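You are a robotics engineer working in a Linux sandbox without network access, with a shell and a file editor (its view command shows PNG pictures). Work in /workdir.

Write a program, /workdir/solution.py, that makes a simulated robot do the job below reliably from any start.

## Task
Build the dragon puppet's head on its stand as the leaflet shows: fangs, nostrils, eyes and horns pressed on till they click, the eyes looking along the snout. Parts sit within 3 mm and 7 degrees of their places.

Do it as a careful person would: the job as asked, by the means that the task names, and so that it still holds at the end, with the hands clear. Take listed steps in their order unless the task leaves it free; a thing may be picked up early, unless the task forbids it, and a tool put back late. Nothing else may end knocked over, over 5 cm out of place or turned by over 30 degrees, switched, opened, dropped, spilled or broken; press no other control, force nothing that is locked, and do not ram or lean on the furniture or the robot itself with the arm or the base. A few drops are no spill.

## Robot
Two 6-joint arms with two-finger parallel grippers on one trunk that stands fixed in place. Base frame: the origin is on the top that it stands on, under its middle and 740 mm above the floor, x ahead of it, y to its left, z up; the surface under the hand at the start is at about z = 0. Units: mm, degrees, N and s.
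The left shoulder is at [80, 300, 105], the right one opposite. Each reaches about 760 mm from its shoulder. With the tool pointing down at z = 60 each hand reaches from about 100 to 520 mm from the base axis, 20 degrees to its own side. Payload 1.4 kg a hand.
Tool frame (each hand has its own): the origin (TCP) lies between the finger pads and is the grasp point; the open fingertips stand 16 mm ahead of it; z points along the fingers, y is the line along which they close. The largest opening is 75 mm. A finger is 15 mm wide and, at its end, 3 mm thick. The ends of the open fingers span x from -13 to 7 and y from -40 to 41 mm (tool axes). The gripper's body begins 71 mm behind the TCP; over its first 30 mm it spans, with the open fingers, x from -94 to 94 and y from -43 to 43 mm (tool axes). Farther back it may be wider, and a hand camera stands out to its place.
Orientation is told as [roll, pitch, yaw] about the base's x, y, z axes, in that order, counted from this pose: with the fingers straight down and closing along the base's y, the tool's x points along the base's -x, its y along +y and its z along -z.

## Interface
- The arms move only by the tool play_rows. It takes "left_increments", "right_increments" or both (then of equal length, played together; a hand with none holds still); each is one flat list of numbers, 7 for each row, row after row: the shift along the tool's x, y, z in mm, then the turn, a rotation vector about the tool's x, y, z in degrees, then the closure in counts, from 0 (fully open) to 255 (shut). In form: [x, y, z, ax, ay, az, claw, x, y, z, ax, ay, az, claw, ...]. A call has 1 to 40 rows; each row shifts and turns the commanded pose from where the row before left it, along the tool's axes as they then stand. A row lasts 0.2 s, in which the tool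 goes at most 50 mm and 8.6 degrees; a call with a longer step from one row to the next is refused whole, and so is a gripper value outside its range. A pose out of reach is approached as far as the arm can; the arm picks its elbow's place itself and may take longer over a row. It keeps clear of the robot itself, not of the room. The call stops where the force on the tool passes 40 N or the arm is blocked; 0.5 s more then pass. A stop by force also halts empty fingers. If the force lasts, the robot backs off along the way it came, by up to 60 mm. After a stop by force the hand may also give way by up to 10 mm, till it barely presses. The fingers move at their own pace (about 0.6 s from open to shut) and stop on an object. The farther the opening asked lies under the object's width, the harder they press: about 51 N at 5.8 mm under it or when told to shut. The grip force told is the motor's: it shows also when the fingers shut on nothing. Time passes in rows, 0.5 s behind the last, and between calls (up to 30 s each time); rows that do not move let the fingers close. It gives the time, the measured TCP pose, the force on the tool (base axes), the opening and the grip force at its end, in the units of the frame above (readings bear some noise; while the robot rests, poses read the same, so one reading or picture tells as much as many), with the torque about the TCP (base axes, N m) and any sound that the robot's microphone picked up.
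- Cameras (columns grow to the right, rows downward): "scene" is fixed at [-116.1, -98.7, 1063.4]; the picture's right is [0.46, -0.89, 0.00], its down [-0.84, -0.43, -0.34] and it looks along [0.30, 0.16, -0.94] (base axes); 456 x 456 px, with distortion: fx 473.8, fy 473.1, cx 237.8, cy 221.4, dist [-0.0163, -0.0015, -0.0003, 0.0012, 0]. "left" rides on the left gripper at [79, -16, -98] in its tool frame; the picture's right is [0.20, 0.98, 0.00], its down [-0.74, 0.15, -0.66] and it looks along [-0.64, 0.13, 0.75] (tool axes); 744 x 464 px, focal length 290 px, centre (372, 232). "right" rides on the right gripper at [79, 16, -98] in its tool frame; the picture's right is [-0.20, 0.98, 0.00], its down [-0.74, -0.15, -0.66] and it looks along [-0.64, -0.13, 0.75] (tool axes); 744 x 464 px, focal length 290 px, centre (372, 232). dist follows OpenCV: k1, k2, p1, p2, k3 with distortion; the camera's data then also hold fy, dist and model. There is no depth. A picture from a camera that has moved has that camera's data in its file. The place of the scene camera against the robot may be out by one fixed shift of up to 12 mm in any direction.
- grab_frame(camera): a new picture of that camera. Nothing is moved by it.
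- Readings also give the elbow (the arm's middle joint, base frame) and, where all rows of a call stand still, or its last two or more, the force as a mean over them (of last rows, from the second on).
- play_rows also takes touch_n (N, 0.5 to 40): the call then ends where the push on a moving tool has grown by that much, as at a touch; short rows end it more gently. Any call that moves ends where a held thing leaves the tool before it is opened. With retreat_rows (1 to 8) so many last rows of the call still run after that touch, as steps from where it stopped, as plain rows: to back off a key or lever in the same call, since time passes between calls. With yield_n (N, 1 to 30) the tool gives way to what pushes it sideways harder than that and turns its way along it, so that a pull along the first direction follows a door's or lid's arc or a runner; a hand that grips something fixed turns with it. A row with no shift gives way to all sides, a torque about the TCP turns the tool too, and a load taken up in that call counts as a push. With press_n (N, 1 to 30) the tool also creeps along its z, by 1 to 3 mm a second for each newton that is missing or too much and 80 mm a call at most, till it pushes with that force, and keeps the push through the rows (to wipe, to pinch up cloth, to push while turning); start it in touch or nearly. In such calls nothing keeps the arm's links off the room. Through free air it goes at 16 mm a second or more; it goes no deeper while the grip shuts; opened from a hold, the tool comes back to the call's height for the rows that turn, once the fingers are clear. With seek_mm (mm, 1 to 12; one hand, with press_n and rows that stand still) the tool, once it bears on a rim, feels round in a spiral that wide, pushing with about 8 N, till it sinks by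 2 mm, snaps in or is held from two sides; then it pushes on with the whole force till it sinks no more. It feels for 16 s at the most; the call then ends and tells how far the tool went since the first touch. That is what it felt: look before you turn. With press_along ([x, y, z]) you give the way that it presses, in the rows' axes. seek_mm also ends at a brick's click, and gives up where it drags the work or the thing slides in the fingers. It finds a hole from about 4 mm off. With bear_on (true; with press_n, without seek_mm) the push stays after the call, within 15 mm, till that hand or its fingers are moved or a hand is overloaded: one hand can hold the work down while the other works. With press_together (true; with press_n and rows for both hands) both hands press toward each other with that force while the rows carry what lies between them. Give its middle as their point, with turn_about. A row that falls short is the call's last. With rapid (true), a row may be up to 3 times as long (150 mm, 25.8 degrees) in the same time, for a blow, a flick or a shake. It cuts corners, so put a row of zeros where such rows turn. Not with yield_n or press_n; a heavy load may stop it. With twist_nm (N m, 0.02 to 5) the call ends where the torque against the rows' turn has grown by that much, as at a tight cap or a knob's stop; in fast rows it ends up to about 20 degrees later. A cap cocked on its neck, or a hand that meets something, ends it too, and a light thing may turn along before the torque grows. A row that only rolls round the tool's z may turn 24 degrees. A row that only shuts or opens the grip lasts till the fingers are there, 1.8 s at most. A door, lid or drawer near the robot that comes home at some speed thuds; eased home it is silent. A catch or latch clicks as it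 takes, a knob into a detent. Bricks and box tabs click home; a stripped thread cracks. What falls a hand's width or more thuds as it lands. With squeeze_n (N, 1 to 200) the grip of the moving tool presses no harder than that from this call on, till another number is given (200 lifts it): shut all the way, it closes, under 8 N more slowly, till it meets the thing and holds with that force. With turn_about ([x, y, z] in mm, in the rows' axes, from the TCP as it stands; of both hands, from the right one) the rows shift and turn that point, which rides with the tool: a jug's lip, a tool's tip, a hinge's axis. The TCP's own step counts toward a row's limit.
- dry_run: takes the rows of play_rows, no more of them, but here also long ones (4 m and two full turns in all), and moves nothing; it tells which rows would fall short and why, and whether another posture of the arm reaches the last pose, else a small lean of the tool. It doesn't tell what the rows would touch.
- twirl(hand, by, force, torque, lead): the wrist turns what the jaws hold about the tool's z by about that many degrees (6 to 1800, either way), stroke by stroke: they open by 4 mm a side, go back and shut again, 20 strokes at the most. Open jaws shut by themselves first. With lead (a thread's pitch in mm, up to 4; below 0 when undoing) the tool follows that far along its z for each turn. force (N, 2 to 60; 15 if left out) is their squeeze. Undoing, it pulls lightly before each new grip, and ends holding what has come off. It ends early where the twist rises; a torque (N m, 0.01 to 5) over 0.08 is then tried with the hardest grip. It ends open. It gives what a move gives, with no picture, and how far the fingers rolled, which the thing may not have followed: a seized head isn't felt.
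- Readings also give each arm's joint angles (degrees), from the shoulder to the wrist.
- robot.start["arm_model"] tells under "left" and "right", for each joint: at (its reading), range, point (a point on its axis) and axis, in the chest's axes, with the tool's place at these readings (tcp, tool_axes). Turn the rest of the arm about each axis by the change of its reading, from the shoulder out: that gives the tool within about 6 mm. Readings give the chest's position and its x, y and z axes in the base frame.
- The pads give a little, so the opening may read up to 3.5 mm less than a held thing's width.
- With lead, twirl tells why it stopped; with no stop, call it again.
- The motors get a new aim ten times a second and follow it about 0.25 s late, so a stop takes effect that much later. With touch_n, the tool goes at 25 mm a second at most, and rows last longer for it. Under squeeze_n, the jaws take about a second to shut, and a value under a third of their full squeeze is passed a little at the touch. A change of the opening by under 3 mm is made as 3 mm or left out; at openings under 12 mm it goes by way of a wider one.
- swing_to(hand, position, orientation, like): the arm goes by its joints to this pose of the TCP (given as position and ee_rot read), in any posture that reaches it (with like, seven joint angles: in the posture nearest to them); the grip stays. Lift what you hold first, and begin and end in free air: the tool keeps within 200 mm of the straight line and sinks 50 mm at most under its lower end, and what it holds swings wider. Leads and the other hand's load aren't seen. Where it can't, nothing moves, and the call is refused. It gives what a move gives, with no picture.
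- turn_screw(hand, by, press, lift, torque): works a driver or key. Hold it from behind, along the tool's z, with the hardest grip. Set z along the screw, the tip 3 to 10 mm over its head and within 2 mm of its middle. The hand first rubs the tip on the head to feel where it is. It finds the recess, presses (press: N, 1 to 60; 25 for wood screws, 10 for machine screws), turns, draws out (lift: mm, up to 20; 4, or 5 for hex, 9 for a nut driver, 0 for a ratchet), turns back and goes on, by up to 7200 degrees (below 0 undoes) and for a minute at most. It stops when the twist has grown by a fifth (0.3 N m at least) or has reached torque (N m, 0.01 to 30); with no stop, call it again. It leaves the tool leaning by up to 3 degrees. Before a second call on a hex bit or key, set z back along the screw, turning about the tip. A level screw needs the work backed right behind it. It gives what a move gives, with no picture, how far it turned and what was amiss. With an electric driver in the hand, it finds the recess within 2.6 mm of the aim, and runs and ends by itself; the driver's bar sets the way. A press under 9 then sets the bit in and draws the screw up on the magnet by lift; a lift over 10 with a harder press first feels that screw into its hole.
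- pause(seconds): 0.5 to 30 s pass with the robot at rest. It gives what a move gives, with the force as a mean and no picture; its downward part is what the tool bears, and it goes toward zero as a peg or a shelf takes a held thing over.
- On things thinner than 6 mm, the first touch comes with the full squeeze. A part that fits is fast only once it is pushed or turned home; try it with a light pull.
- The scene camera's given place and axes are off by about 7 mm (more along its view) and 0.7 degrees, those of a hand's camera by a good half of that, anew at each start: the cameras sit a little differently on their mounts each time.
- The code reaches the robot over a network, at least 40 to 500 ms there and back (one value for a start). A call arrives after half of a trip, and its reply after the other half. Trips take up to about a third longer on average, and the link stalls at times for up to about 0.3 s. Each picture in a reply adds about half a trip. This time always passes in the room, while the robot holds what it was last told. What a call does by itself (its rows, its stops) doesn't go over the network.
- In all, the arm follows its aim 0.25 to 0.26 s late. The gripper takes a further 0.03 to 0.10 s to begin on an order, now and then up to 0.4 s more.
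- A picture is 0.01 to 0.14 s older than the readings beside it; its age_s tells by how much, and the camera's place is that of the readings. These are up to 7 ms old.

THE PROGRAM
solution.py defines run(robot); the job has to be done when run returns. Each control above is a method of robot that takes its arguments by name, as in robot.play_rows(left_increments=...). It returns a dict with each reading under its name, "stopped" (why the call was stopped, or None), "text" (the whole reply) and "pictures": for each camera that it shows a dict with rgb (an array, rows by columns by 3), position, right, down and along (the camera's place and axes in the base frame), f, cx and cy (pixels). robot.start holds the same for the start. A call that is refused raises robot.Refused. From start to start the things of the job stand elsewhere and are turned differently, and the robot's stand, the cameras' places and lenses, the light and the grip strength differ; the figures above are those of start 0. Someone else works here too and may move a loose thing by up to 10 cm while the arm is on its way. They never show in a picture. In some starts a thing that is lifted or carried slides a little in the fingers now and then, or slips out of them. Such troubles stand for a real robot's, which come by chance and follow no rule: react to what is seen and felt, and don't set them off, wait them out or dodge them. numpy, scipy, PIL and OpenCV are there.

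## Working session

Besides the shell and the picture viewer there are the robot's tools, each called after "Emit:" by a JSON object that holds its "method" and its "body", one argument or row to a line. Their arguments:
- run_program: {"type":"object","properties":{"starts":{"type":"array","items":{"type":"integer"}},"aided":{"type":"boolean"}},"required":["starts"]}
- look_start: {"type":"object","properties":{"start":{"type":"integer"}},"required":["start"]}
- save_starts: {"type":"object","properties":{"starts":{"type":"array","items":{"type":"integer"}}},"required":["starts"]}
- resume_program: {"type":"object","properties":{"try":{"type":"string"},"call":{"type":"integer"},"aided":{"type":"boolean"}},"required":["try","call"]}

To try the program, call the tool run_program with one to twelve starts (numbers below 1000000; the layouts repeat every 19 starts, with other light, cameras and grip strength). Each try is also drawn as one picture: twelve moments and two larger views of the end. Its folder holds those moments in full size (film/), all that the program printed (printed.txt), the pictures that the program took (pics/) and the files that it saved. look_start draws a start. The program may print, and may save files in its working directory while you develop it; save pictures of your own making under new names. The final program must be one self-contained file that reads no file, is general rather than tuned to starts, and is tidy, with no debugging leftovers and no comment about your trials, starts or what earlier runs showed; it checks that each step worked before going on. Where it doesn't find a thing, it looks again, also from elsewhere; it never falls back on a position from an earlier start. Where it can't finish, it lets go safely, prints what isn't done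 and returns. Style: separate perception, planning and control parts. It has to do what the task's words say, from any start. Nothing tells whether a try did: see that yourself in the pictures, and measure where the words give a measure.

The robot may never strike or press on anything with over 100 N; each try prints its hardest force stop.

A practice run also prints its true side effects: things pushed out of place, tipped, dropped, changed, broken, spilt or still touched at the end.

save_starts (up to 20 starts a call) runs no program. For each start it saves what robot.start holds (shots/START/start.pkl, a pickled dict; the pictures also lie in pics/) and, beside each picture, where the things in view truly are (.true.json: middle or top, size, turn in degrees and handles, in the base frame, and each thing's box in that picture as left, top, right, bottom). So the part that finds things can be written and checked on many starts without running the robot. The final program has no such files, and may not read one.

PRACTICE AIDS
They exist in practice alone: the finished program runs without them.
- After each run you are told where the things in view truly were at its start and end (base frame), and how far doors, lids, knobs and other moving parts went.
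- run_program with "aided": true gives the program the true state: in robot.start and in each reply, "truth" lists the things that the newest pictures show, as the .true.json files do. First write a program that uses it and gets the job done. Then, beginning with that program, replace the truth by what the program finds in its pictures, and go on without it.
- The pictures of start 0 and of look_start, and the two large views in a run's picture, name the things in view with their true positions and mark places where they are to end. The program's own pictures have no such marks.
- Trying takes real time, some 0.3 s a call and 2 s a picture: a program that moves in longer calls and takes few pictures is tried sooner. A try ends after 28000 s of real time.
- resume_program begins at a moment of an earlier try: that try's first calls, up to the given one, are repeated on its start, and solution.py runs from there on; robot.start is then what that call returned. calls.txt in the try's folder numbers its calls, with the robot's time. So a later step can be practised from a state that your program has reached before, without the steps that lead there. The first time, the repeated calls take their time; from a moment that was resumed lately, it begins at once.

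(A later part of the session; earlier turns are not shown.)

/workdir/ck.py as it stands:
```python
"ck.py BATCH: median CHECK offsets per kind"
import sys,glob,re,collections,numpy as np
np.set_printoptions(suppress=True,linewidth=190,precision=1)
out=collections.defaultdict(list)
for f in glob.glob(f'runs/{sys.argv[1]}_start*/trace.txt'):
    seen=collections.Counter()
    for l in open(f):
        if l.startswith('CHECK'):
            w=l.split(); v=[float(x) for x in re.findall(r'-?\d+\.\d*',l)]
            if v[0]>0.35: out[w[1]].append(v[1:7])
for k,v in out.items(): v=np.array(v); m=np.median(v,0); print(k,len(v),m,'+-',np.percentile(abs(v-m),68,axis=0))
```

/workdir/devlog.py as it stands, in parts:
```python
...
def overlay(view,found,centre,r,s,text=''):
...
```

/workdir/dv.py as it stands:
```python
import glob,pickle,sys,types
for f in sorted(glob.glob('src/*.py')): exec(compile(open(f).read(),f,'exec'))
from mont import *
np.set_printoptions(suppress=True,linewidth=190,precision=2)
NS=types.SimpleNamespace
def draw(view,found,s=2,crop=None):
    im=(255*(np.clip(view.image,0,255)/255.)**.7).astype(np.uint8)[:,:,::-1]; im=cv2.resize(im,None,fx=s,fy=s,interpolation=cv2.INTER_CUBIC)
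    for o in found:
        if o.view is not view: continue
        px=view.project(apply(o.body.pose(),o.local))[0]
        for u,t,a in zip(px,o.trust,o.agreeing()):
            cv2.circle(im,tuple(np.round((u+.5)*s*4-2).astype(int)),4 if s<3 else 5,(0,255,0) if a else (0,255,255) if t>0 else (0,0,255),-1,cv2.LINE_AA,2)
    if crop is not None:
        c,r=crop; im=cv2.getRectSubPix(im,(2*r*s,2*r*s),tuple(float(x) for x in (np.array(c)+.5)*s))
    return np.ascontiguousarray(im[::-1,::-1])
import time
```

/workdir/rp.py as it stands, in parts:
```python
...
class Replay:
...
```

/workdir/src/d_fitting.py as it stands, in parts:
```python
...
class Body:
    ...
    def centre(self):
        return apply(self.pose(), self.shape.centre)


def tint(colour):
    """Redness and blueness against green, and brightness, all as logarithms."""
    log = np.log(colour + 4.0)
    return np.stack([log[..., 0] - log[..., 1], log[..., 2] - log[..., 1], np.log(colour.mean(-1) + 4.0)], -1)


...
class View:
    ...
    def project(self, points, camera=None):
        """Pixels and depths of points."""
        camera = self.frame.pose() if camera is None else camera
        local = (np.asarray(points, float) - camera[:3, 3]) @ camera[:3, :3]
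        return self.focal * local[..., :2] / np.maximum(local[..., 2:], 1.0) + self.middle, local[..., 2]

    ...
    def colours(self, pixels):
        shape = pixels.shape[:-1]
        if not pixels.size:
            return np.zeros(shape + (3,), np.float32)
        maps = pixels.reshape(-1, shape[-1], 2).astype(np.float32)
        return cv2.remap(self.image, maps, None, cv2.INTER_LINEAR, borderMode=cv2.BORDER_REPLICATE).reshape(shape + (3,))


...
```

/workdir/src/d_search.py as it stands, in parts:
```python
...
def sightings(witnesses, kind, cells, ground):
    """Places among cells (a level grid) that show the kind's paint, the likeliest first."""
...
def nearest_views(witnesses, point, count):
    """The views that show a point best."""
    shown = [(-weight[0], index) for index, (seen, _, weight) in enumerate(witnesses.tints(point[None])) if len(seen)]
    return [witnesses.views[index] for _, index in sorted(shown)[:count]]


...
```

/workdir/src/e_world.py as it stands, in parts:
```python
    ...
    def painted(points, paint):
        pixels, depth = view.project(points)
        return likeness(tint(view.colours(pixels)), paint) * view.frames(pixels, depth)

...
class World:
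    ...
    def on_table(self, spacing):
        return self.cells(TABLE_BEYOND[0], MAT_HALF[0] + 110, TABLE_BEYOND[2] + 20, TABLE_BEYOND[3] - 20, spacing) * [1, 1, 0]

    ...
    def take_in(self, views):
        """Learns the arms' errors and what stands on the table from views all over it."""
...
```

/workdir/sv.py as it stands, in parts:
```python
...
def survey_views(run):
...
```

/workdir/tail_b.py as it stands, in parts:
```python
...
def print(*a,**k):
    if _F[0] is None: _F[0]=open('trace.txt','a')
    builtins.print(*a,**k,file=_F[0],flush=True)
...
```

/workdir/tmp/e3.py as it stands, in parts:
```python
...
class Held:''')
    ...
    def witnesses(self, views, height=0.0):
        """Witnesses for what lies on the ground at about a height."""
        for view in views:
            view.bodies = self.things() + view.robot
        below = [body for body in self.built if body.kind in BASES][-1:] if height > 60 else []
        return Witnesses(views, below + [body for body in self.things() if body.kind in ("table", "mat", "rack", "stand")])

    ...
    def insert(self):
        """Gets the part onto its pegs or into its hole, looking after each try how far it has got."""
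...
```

```bash
cd /workdir; head -3 runs/025_start3/trace.txt; head -3 runs/025_start13/trace.txt; cat > tmp/s3.py <<'EOF'
import sys; sys.path.insert(0,'.')
from sv import *
run=sys.argv[1]; w,views=survey_views(run); w.take_in(views)
pickle.dump(0,open('/dev/null','wb'))
r=Replay(run); T={}
for n,k,rep in r.log[:60]:
    for t in rep.get('truth',[]):
        if 'fang' in t['name'] or 'eye' in t['name']: T[tuple(t['centre'])]=t['name'][-4:],t['tilt']
print(T,w.gains,w.stand.centre().round())
wit=w.witnesses(views); cells=w.on_table(5)
for kind in('fang','eye'):
    P=sightings(wit,kind,cells,w.ground); print(kind,[p.round().tolist() for p in P])
print([(b.kind,b.centre().round().tolist(),round(b.merit,2)) for b in w.loose if b.kind in('fang','eye')])
off=w.stand.centre()*[1,1,0]-[370,95,0]; ims=[]
for c in T:
    p=np.array(c)+off; vs=nearest_views(w.witnesses(views),p,3) or views[:1]
    print(c,[tint(v.colours(v.project(p[None])[0]))[0].round(2) for v in vs],wit.painted(p[None],('white',)).round(2))
    v=vs[0]; ims.append(overlay(v,[],v.project(p)[0],30,160))
cv2.imwrite(f'tmp/s{run[9:]}.png',np.hstack(ims))
EOF
export OMP_NUM_THREADS=1 OPENBLAS_NUM_THREADS=1; (python3 tmp/s3.py 025_start3 > tmp/o1 2>&1 & python3 tmp/s3.py 025_start13 > tmp/o2 2>&1; wait); cat tmp/o1 tmp/o2
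```

```text
[49] SWEPT 22
  missing {'skull': 1}
REVIEW jaw69/1.0
[48] SWEPT 22
  missing {'eye': 1}
REVIEW jaw65/1.0
{(288.0, 294.0, 15.0): ('fang', 90), (219.0, 345.0, 15.0): ('fang', 90), (261.0, 12.0, 15.0): ('fang', 90), (202.0, 53.0, 15.0): ('fang', 90), (133.0, -191.0, 13.0): (' eye', 0), (209.0, -215.0, 22.0): (' eye', 0)} {'left': array([1.03, 1.  , 0.97], dtype=float32), 'right': array([1.06, 1.  , 0.94], dtype=float32), 'scene': array([1., 1., 1.], dtype=float32)} [364.  99.  42.]
fang [[333.0, 24.0, 23.0], [338.0, 50.0, 23.0], [368.0, 127.0, 23.0], [346.0, 9.0, 23.0], [352.0, 80.0, 23.0], [358.0, 105.0, 23.0], [332.0, 134.0, 23.0], [328.0, 72.0, 23.0], [332.0, 160.0, 23.0], [332.0, 98.0, 23.0], [281.0, 299.0, 9.0], [334.0, 116.0, 23.0]]
eye [[353.0, 99.0, 23.0], [338.0, 65.0, 23.0], [328.0, 96.0, 22.0], [336.0, 20.0, 23.0], [334.0, 134.0, 23.0], [330.0, 43.0, 22.0], [375.0, 121.0, 23.0], [374.0, 78.0, 23.0], [334.0, 169.0, 23.0], [391.0, 99.0, 23.0], [125.0, -186.0, 0.0], [202.0, -208.0, 8.0]]
[]
(288.0, 294.0, 15.0) [array([ 0.06, -0.14,  5.27], dtype=float32), array([ 0.09, -0.18,  4.98], dtype=float32), array([ 0.07, -0.15,  4.97], dtype=float32)] [0.88]
(219.0, 345.0, 15.0) [array([ 0.08, -0.15,  5.26], dtype=float32), array([ 0.08, -0.18,  5.09], dtype=float32), array([ 0.07, -0.15,  5.31], dtype=float32)] [0.89]
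(261.0, 12.0, 15.0) [array([ 0.08, -0.18,  5.09], dtype=float32), array([ 0.07, -0.14,  5.18], dtype=float32), array([ 0.08, -0.18,  5.24], dtype=float32)] [0.82]
(202.0, 53.0, 15.0) [array([ 0.13, -0.25,  4.56], dtype=float32), array([ 0.11, -0.23,  4.76], dtype=float32), array([ 0.09, -0.17,  5.32], dtype=float32)] [0.91]
(133.0, -191.0, 13.0) [array([ 0.07, -0.16,  4.93], dtype=float32), array([ 0.06, -0.14,  5.28], dtype=float32), array([ 0.09, -0.19,  5.14], dtype=float32)] [0.86]
(209.0, -215.0, 22.0) [array([ 0.09, -0.18,  5.13], dtype=float32), array([ 0.09, -0.17,  5.15], dtype=float32), array([ 0.1 , -0.2 ,  5.22], dtype=float32)] [0.89]
{(286.0, -54.0, 15.0): ('fang', 90), (282.0, 317.0, 15.0): ('fang', 90), (208.0, 298.0, 15.0): ('fang', 90), (357.0, -181.0, 22.0): (' eye', 0), (164.0, -199.0, 13.0): (' eye', 0), (215.0, 417.0, 15.0): ('fang', 90)} {'left': array([1.01, 0.99, 1.  ], dtype=float32), 'right': array([1.03, 1.  , 0.98], dtype=float32), 'scene': array([1., 1., 1.], dtype=float32)} [364.  91.  42.]
fang [[390.0, 106.0, 23.0], [334.0, 76.0, 23.0], [357.0, 77.0, 23.0], [344.0, 53.0, 23.0], [347.0, 102.0, 23.0], [335.0, 122.0, 23.0], [335.0, 146.0, 23.0], [383.0, 82.0, 23.0], [368.0, 104.0, 23.0], [326.0, 98.0, 23.0], [340.0, 175.0, 23.0], [281.0, -58.0, 9.0]]
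eye [[349.0, 96.0, 23.0], [342.0, 66.0, 23.0], [334.0, 123.0, 23.0], [380.0, 101.0, 23.0], [377.0, 70.0, 23.0], [324.0, 88.0, 19.0], [336.0, 156.0, 23.0], [386.0, 128.0, 23.0], [158.0, -206.0, 0.0], [335.0, 33.0, 23.0], [357.0, 124.0, 23.0], [391.0, 44.0, 23.0]]
[('fang', [275.0, 312.0, 16.0], np.float64(0.8)), ('fang', [207.0, 412.0, 16.0], np.float64(0.76)), ('eye', [353.0, -185.0, 23.0], np.float64(0.65)), ('fang', [325.0, 164.0, 31.0], np.float64(0.28)), ('fang', [326.0, 51.0, 31.0], np.float64(0.28))]
(286.0, -54.0, 15.0) [array([ 0.13, -0.24,  4.9 ], dtype=float32), array([ 0.06, -0.14,  5.1 ], dtype=float32), array([ 0.03, -0.06,  5.55], dtype=float32)] [0.9]
(282.0, 317.0, 15.0) [array([-0.16,  0.22,  4.19], dtype=float32)] [0.3]
(208.0, 298.0, 15.0) [array([ 0.08, -0.17,  5.  ], dtype=float32), array([ 0.09, -0.19,  5.11], dtype=float32), array([ 0.09, -0.18,  5.2 ], dtype=float32)] [0.91]
(357.0, -181.0, 22.0) [array([-0.16,  0.22,  4.19], dtype=float32)] [0.3]
(164.0, -199.0, 13.0) [array([ 0.06, -0.13,  5.41], dtype=float32), array([ 0.11, -0.21,  5.01], dtype=float32), array([ 0.07, -0.15,  5.31], dtype=float32)] [0.86]
(215.0, 417.0, 15.0) [array([-0.16,  0.24,  4.14], dtype=float32)] [0.3]
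```

```bash
cd /workdir && wc -l src/* && cat src/e_world.py
```

```text
   226 src/a_geometry.py
   149 src/b_solids.py
   251 src/c_kit.py
   408 src/d_fitting.py
   243 src/d_search.py
   405 src/e_world.py
   298 src/f_space.py
   438 src/g_grasping.py
   163 src/h_control.py
   549 src/i_job.py
  3130 total


# ======================================================================
# Perception: what is known of the workplace
# ======================================================================

def camera_pose(picture):
    u, _, v = np.linalg.svd(np.stack([picture["right"], picture["down"], picture["along"]], 1))
    return pose(u @ v, picture["position"])


def read_pose(reply, side):
    rotation = Rotation.from_euler("xyz", reply[side + "_ee_rot"], degrees=True).as_matrix()
    return pose(rotation @ TOOL_DOWN, reply[side + "_position"])


def read_joints(reply, side):
    """The angles of the six joints that move, refined by the tool's pose, which is read more finely."""
    joints, read = np.delete(reply[side + "_joint angles"], 2), read_pose(reply, side)
    tool, points, axes = forward(side, joints)
    rates = np.hstack([np.radians(np.cross(axes, tool[:3, 3] - points)), axes])
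    miss = np.r_[(read - tool)[:3, 3], turn_vector(read[:3, :3] @ tool[:3, :3].T)]
    return joints + np.linalg.solve(rates @ rates.T + np.eye(6), rates @ miss)


def fixed(kind, shape, frame):
    return Body(kind, shape, Frame(frame))


def hand_bodies(tool, opening):
    return ([Body("finger", FINGERS[s], Frame(pose(None, s * opening / 2 * Y), parent=tool)) for s in (1, -1)]
            + [Body("arm", PALM, Frame(np.eye(4), parent=tool))])


def link_bodies(tool):
    points = tool.chain()[1]
    return [fixed("arm", shape, pose(turn_onto(Z, end - start), start))
            for shape, start, end in zip(LINKS, points[1:4], points[2:5])]


def arm_bodies(tool, opening):
    camera = Body("arm", CAMERA_BOX[tool.errors.side], Frame(np.eye(4), parent=tool))
    return hand_bodies(tool, opening) + link_bodies(tool) + [camera]


def middle_tint(paint):
    return np.mean(PAINTS[paint][:2], 0)


def gains_against(cast):
    gains = np.exp([-cast[0], 0, -cast[1]]).astype(np.float32)
    return gains / gains.mean()


def find_mat(view):
    """The mat's pose from a picture that shows most of it."""
    def painted(points, paint):
        pixels, depth = view.project(points)
        return likeness(tint(view.colours(pixels)), paint) * view.frames(pixels, depth)

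    cell = 4.0
    flat = grid(np.arange(0, 760, cell), np.arange(-800, 800, cell), [MAT_TOP])[:, :, 0]
    pixels, depth = view.project(flat)
    tints = tint(view.colours(pixels))[view.frames(pixels, depth)]
    blueness = np.where(tints[:, 2] > 3.3, tints[:, 1] - tints[:, 0], -1)
    view.image *= gains_against(np.median(tints[blueness >= np.percentile(blueness, 88)], 0)[:2] - middle_tint("blue"))
    blue = cv2.morphologyEx((painted(flat, "blue") > 0.5).astype(np.uint8), cv2.MORPH_OPEN, np.ones((9, 9)))
    if blue.sum() * cell ** 2 < 1.2 * MAT_HALF.prod():
        raise Trouble("the mat is not in sight")
    middle, best = flat[blue > 0].mean(0), []
    for yaw in range(-30, 31, 2):
        points = middle + (flat - [380, 0, MAT_TOP]) @ turn(yaw * Z).T
        fit = cv2.blur(painted(points, "blue") - 0.5 * painted(points, "wood") - 0.05,
                       tuple(int(2 * half / cell) for half in MAT_HALF[::-1]))
        best.append((fit.max(), yaw, points[np.unravel_index(fit.argmax(), fit.shape)]))
    _, yaw, centre = max(best, key=lambda option: option[0])
    mat = Body("mat", SHAPES["mat"], Frame(pose(turn(yaw * Z), centre), Unknown([0.01, 0.01, 3, 20, 20, 0.01])))
    view.bodies = [mat]
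    adjust([view], [mat], [mat.frame.error], (8, 5, 3))
    mat.frame = Frame(mat.pose(), Unknown([0.001, 0.001, 0.6, 8, 8, 0.001]))
    return mat


WIDE_SEARCH = (14, 9, 6, 4, 2.5)

# How a part may have swung (degrees) and slid (mm) between the fingers.
SLIDES = np.array([(0, swing, 0, x, 0, z) for swing in (0, -11, 11) for x in (0, -5, 5) for z in (0, -5, 5)], float)


class Held:
    """A part between the fingers. They centre it and set it square, but leave it free to lie anywhere on the pads."""

    def __init__(self, kind, in_hand, grip):
        meant = inverse(grip.tools)
        pivot = grip.tools[:3, 3] + grip.tools[:3, :3] @ [0, 0, 9.0]
        if kind in SPUN and abs(grip.tools[2, 1]) < 0.5:
            square = turn_onto(in_hand[:3, 2], in_hand[:3, 2] * [1, 0, 1])
        else:
            square = np.eye(3) if kind == "eye" else turn_onto(in_hand[:3, :3] @ grip.tools[:3, 1], Y)
        frame = turned_about(in_hand, square, apply(in_hand, pivot))
        if kind in TURNED:
            pivot = (EYE_MIDDLE if kind == "eye" else pivot * Z)
        self.nominal = shifted(frame, (apply(meant, pivot) - apply(frame, pivot)) * Y)
        self.kind, self.grip, self.pivot, self.carry, self.tries = kind, grip, pivot, None, 0
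        lean, swing = {"eye": (1.5, 1.5), "fang": (0.8, 0.7), "nostril": (0.8, 0.7)}.get(kind, (0.8, 3.0))
        self.error = Unknown([lean, swing, lean, 1.5, 0.3, 1.5])

    def body(self, tool):
        return Body(self.kind, SHAPES[self.kind], Frame(self.nominal, self.error, self.pivot, tool))

    def in_hand(self):
        return Frame(self.nominal, self.error, self.pivot).local()


class World:
    """The things on the table and the arms' errors, as far as the pictures have told."""

    def __init__(self, start):
        self.errors = {side: ArmErrors(side, inverse(read_pose(start, side)) @ camera_pose(start["pictures"][side]))
                       for side in SIDES}
        self.gains = {camera: np.ones(3, np.float32) for camera in SIDES + ("scene",)}
        self.furniture = [fixed("table", SHAPES["table"], np.eye(4)), fixed("arm", MAST, np.eye(4))]
        self.pedestals = {side: fixed("arm", PEDESTAL, pose(None, arm_base(side) * [1, 1, 0])) for side in SIDES}
        self.mat = self.stand = None
        self.landmarks, self.walls, self.blocks, self.unexplored, self.loose, self.built = [], [], [], [], [], []
        self.held, self.tools, self.trails = {side: None for side in SIDES}, {}, []
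        self.mishaps = collections.defaultdict(list)

    def things(self):
        return self.furniture + self.landmarks + self.loose + self.built

    def ground(self, points):
        """The height of the flat top that things at these points would lie on. Low points pass under the head."""
        height = np.zeros(points.shape[:-1])
        for body in self.landmarks + self.built:
            for hull in body.shape.hulls[:FLAT_TOPS.get(body.kind, 0)]:
                top = (body.pose()[2, 3] if body.seat else MAT_TOP) + hull.points[:, 2].max()
                over = (np.abs(apply(inverse(body.pose()), points) - hull.centre) < hull.half)[..., :2].all(-1)
                height[over & (top > height) & (top < np.maximum(points[..., 2], 14) + 12)] = top
        return height

    def settling(self, body):
        """How far up a body has to go to lie on the ground, unless it stands on or in something."""
        depth = -afloat(body, self.ground)
        return depth if abs(depth) < 5 and body.shape.radius < 40 and not body.seat else 0.0

    def tool(self, arm):
        """The frame of an arm's tool. It stays the same while the arm rests, and keeps its errors over short moves."""
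        last = self.tools.get(arm.side)
        if last is None or np.abs(last.joints - arm.joints).max() > 0.06:
            kept = math.exp(-stretch(last.joints, arm.joints) / 150) if last else 0.0
            self.tools[arm.side] = ToolFrame(self.errors[arm.side], arm.joints, arm.headings,
                                             kept and kept * last.play.value, 0.13 - 0.07 * kept)
        return self.tools[arm.side]

    def space(self, side, other=None, without=()):
        """What an arm has to keep clear of, the other arm too if that is given."""
        bodies = self.things() + self.walls + self.blocks + self.unexplored + [self.pedestals[OTHER[side]]]
        if other is not None:
            bodies += self.arm_and_load(other)
        return Space(self.errors[side], [body for body in bodies if body not in without], self.mishaps[side])

    def arm_and_load(self, arm):
        return arm_bodies(self.tool(arm), arm.opening) + self.loads(arm.side, self.tool(arm))

    def loads(self, side, tool):
        return [self.held[side].body(tool)] if self.held[side] else []

    def base(self, seat):
        return next(body for body in self.landmarks + self.built if body.kind == seat.base)

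    def seat_pose(self, seat):
        return self.base(seat).pose() @ seat.pose

    def lying(self, kind):
        return [body for body in self.loose if body.kind == kind]

    def on_seat(self, seat):
        return next((body for body in self.built if body.seat is seat), None)

    def holding_spots(self, seat):
        """Where the seat's base has to be held down while a part is pressed on, if that would tip it."""
        beyond = apply(inverse(self.stand.pose()), self.seat_pose(seat)[:3, 3])[0]
        return HOLDS[seat.base, np.sign(beyond)] if abs(beyond) > 66 and seat.kind != "pin" else []

    def take(self, side, body, held):
        self.loose, self.built = ([other for other in bodies if other is not body] for bodies in (self.loose, self.built))
        self.held[side] = held

    def lose(self, side, place):
        self.held[side] = None
        self.trails.append(place)

    def focus_on(self, seat):
        return None if seat.kind in BASES else self.seat_pose(seat)[:3, 3]

    def set_on(self, seat):
        self.built.append(Body(seat.kind, SHAPES[seat.kind], self.seated(seat, 1.0, 1.0)))
        self.built[-1].seat = seat
        return self.built[-1]

    def seated(self, seat, turns, shift):
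        return Frame(seat.pose, Unknown([turns] * 3 + [shift] * 3), SHAPES[seat.kind].centre, self.base(seat).frame)

    def forget(self, body):
        self.built.remove(body)
        self.trails.append(self.seat_pose(body.seat)[:3, 3])

    def check(self, body, views):
        """Looks how a part sits on its seat, and tells whether it shows there. Where it has to click, the sound decides."""
        seat, base = body.seat, self.base(body.seat)
        body.frame = self.seated(seat, 2.0, 2.0)
        for view in views:
            view.focus = self.focus_on(seat)
        self.fit(views, [base])
        rises = np.arange(0, seat.depth + 3, 4.0)[:, None]
        best_start(views, [body], body.frame.error, rises * np.r_[0, 0, 0, seat.pose[:3, 2]])
        merit = agreement([outline for outline in self.fit(views, [body, base], (3, 2)) if outline.body is body])
        astray = norm(apply(body.frame.local(), body.shape.points) - apply(seat.pose, body.shape.points)).max()
        print("CHECK", seat.kind, round(merit, 2), body.frame.error.value.round(1), round(astray, 1), base.frame.error.value.round(1))
        body.rise = max(seat.pose[:3, 2] @ body.frame.error.value[3:], 0.0)
        if not seat.clicks:
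            body.home = merit > 0.2 and astray < 2.8 + 0.012 * body.shape.radius and body.rise < 2
        if body.home:
            body.frame = self.seated(seat, 1.0, 1.0)
        return merit > (0.08 if body.home else 0.2)

    def doubtful(self, views):
        """The parts on the head that do not show well at their places."""
        self.fit(views, [body for body in self.built if body.kind in BASES])
        small = [body for body in self.built if body.kind not in BASES + ("tongue",)]
        found = [outline for view in views for outline in outlines(view, small, 2.5)]
        merits = [agreement([outline for outline in found if outline.body is body]) for body in small]
        print("FINAL", *[f"{body.kind}{merit * 100:.0f}" for body, merit in zip(small, merits)])
        return [body for body, merit in zip(small, merits) if merit < 0.12 or body.kind == "pin" or body.kind in PLATES and merit < 0.3]

    def review(self, body, views):
        """Recognises a loose part anew in near views, as whichever of its look-alikes suits them best."""
        self.loose.remove(body)
        place = np.r_[body.centre()[:2], self.ground(body.centre()[None])]
        witnesses = self.witnesses(views, place[2])
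        same = loose_body(body.kind, body.pose(), 8.0, 4.0)
        options = [rate(views, turn_gaze(views, same) if body.kind == "eye" else same, self.ground, (12, 8, 5, 3, 2))]
        if options[0].merit < 0.65:
            options += [recognise(witnesses, kind, place, self.ground, 8 + 0.4 * body.shape.radius)
                        for kind in next(kinds for kinds in LOOK_ALIKES if body.kind in kinds)]
        print("REVIEW", *[f"{o.kind}{o.merit * 100:.0f}/{o.pose()[2, 2]:.1f}{'' if o.sure else '?'}" for o in options if o])
        best = max(filter(None, options), key=lambda option: option.merit + 0.03 * (option is options[0]))
        if best.merit < 0.3:
            self.trails.append(place)
            raise Trouble(f"the {body.kind} is not where it was")
        if not self.missing()[best.kind] and self.lying(best.kind):
            mistaken = min(self.lying(best.kind), key=lambda other: other.merit)
            self.loose.remove(mistaken)
            self.trails.append(mistaken.centre())
        self.loose.append(best)
        witnesses.add(best)
        self.fit(views, [best], (3, 2))
        return best

    def free_spots(self, kind, without, count):
        """Spots on the mat or before it with room round them for a kind, at an easy reach for one arm or both."""
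        size = 0.6 * SHAPES[kind].radius
        spots = np.vstack([self.on_mat(15, size + 22).reshape(-1, 3),
                           self.cells(-215, -MAT_HALF[0] - size - 22, -400, 400, 15).reshape(-1, 3) * [1, 1, 0]])
        others = [body for body in self.things() + self.blocks if body is not without and body.kind not in ("table", "mat")]
        room = Space(None, others).distances(spots + 6 * Z, 200.0) - size
        strain = np.array([np.abs(norm((spots - arm_base(side))[:, :2]) - 330) for side in SIDES])
        weights = np.array([np.exp(np.minimum(room, 65) / 12 - (each / 90) ** 2 - 1.5 * (spots[:, 2] == 0)) * (room > 12) + 1e-30
                            for each in (*strain, strain.max(0))])
        return RANDOM.choice(spots, count, p=(weights / weights.sum(1, keepdims=True)).mean(0))

    def image(self, camera, picture):
        return cv2.GaussianBlur(picture["rgb"].astype(np.float32), (0, 0), 0.6) * self.gains[camera]

    def scene_view(self, picture):
        lens = np.array([[picture["f"], 0, picture["cx"]], [0, picture["f"], picture["cy"]], [0, 0, 1]])
        image = cv2.undistort(self.image("scene", picture), lens, np.asarray(picture.get("dist", np.zeros(5))))
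        return View(image, picture["f"], lens[:2, 2] - 0.5, Frame(camera_pose(picture)))

    def hand_view(self, picture, arm, other):
        errors, tool, far = self.errors[arm.side], self.tool(arm), self.tool(other)
        view = View(self.image(arm.side, picture), picture["f"], (picture["cx"] - 0.5, picture["cy"] - 0.5),
                    Frame(errors.mount, errors.seating, parent=tool), tool=tool)
        view.hand, view.plays = hand_bodies(tool, arm.opening), [tool.play, far.play]
        view.loads = self.loads(arm.side, tool) + self.loads(other.side, far)
        far_arm = arm_bodies(far, other.opening)
        view.holding = far_arm[:2] if self.held[other.side] else []
        view.robot = view.hand + link_bodies(tool)[:2] + far_arm + list(self.pedestals.values()) + view.loads
        view.bodies = self.things() + view.robot
        return view

    def fit(self, views, bodies, widths=(6, 4, 2.5, 2), loads=True):
        """Fits the bodies, the hands and what they hold to the views, and gives the outlines."""
        bodies = list(dict.fromkeys(bodies + [load for view in views for load in view.loads if loads]))
        unknowns = [body.frame.error for body in bodies] + [play for view in views for play in view.plays]
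        return adjust(views, bodies + [finger for view in views for finger in view.holding], unknowns, widths)

    def find_load(self, side, views, anchors):
        """Fits the anchors and a held part that may have slid. Tells how well the part agrees with each view."""
        self.fit(views, anchors, WIDE_SEARCH, loads=False)
        best_start(views, [load for view in views for load in view.loads], self.held[side].error, SLIDES)
        found = self.fit(views, anchors, (4, 2.5, 2))
        return [agreement([o for o in found if o.view is view and o.body in view.loads]) for view in views]

    def cells(self, x0, x1, y0, y1, spacing):
        """A level grid over a part of the table, told from the mat's middle."""
        return apply(self.mat.pose(), grid(np.arange(x0, x1, spacing), np.arange(y0, y1, spacing), [0.0])[:, :, 0])

    def on_mat(self, spacing, border=0.0):
        x, y = MAT_HALF - border
        return self.cells(-x, x, -y, y, spacing)

    def on_table(self, spacing):
        return self.cells(TABLE_BEYOND[0], MAT_HALF[0] + 110, TABLE_BEYOND[2] + 20, TABLE_BEYOND[3] - 20, spacing) * [1, 1, 0]

    def round_about(self, place, spacing):
        span = np.arange(-135, 136, spacing)
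        return grid(span + place[0], span + place[1], [0.0])[:, :, 0]

    def over_head(self, spacing):
        cells = grid(np.arange(-135, 135, spacing), np.arange(-30, 31, spacing), [200.0])[:, :, 0]
        return apply(self.stand.pose(), cells)

    def open_cells(self, cells):
        """Points just over the ground at those of the cells that are free of known things."""
        points = level(cells.reshape(-1, 3)[:, :2], self.ground(cells.reshape(-1, 3)) + 8)
        return points[Space(None, self.things() + self.walls + list(self.pedestals.values())).distances(points) > 4]

    def witnesses(self, views, height=0.0):
        """Witnesses for what lies on the ground at about a height."""
        for view in views:
            view.bodies = self.things() + view.robot
        below = [body for body in self.built if body.kind in BASES][-1:] if height > 60 else []
        return Witnesses(views, below + [body for body in self.things() if body.kind in ("table", "mat", "rack", "stand")])

    def place_mat(self, picture):
        """Finds the mat. Till the hands' cameras have seen more, all round it counts as taken."""
        self.mat = find_mat(self.scene_view(picture))
        self.landmarks = [self.mat]
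        x0, x1, y0, y1 = TABLE_BEYOND
        walls = [block(x1, x1 + 200, y0, y1, -50, 1200), block(x0, x1, y1, y1 + 200, -50, 1200),
                 block(x0, x1, y0 - 200, y0, -50, 1200)]
        self.walls = [Body("wall", Shape([Hull(points) for points in walls]), self.mat.frame)]
        board = pose(turn(25 * Y), [MAT_HALF[0] + 10, 0, -MAT_TOP])
        self.unexplored = [fixed("unknown", Shape([Hull(block(x0 + 70, x1, y0, y1, 0, 90))]), self.mat.pose()),
                           fixed("unknown", Shape([Hull(block(0, 200, y0, y1, 0, 600))]), self.mat.pose() @ board)]

    def balance(self, views):
        """Takes out each camera's colour cast, going by the mat and the table."""
        for side in SIDES:
            witnesses = self.witnesses([view for view in views if view.tool.errors.side == side])
            bare = self.cells(-270, -180, -400, 400, 15) * [1, 1, 0]
            casts = [np.median(np.vstack([tints for _, tints, _ in witnesses.tints(cells.reshape(-1, 3))]), 0)[:2]
                     - middle_tint(paint) for cells, paint in ((self.on_mat(15, 35), "blue"), (bare, "wood"))]
            gains = gains_against(np.mean(casts, 0))
            self.gains[side] = self.gains[side] * gains
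            for view in witnesses.views:
                view.image *= gains

    def calibrate(self, views, bodies, widths):
        """Fits the arms' errors and the bodies' places together."""
        fingers = [body for view in views for body in view.hand[:2]]
        unknowns = [unknown for errors in self.errors.values() for unknown in errors.unknowns]
        unknowns += [body.frame.error for body in bodies] + [view.tool.play for view in views]
        return agreement(adjust(views, bodies + fingers, unknowns, widths, most=160))

    def missing(self):
        """How many parts of each kind are not accounted for."""
        known = self.loose + self.built + [grip for grip in self.held.values() if grip]
        return COUNTS - collections.Counter(part.kind for part in known)

    def search(self, views, cells):
        """Looks among the cells for the parts that are not accounted for."""
        witnesses, missing = self.witnesses(views, cells[0, 0, 2]), self.missing()
        for kinds in LOOK_ALIKES:
            self.loose += discover(witnesses, {kind: missing[kind] for kind in kinds}, cells, self.ground)

    def take_in(self, views):
        """Learns the arms' errors and what stands on the table from views all over it."""
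        arms = self.errors.values()
        self.balance(views)
        adjust(views, [body for view in views for body in view.hand[:2]], [e.seating for e in arms], (12, 6, 3))
        adjust(views, [self.mat], [u for e in arms for u in (e.offsets, e.footing)] + [self.mat.frame.error],
               (45, 30, 20, 12, 8, 5), most=120)
        if self.calibrate(views, [self.mat], (4, 2.5)) < 0.3:
            raise Trouble("the hands' pictures do not agree with the mat")
        for view in views:
            view.tool.play.hold([0.02] * 6)
        self.landmarks, self.loose = [self.mat], []
        leaflet = find_leaflet(self.witnesses(views).views, self.mat.pose())
        self.landmarks += [leaflet] if leaflet else []
        for kind in ("stand", "rack"):
            self.landmarks += discover(self.witnesses(views), {kind: 1}, self.on_mat(8) * [1, 1, 0], self.ground)
        self.stand = next((body for body in self.landmarks if body.kind == "stand"), None)
        if self.stand is None:
            raise Trouble("the stand is not in sight")
        if self.stand.pose()[1, 0] < 0:
            self.stand.frame = loose_body("stand", self.stand.pose() @ pose(turn(180 * Z))).frame
        self.search(views, self.on_table(5))
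        sharp = [body for body in self.loose if body.merit > 0.45]
        self.calibrate(views, [self.mat, self.stand] + sharp, (3, 2))
        self.search(views, self.on_table(5))
        self.blocks = wooden_blocks(Witnesses(views, self.furniture[:1] + [self.mat]), self.on_mat(3, 5))
        self.unexplored = [] if leaflet else self.unexplored[1:]
```

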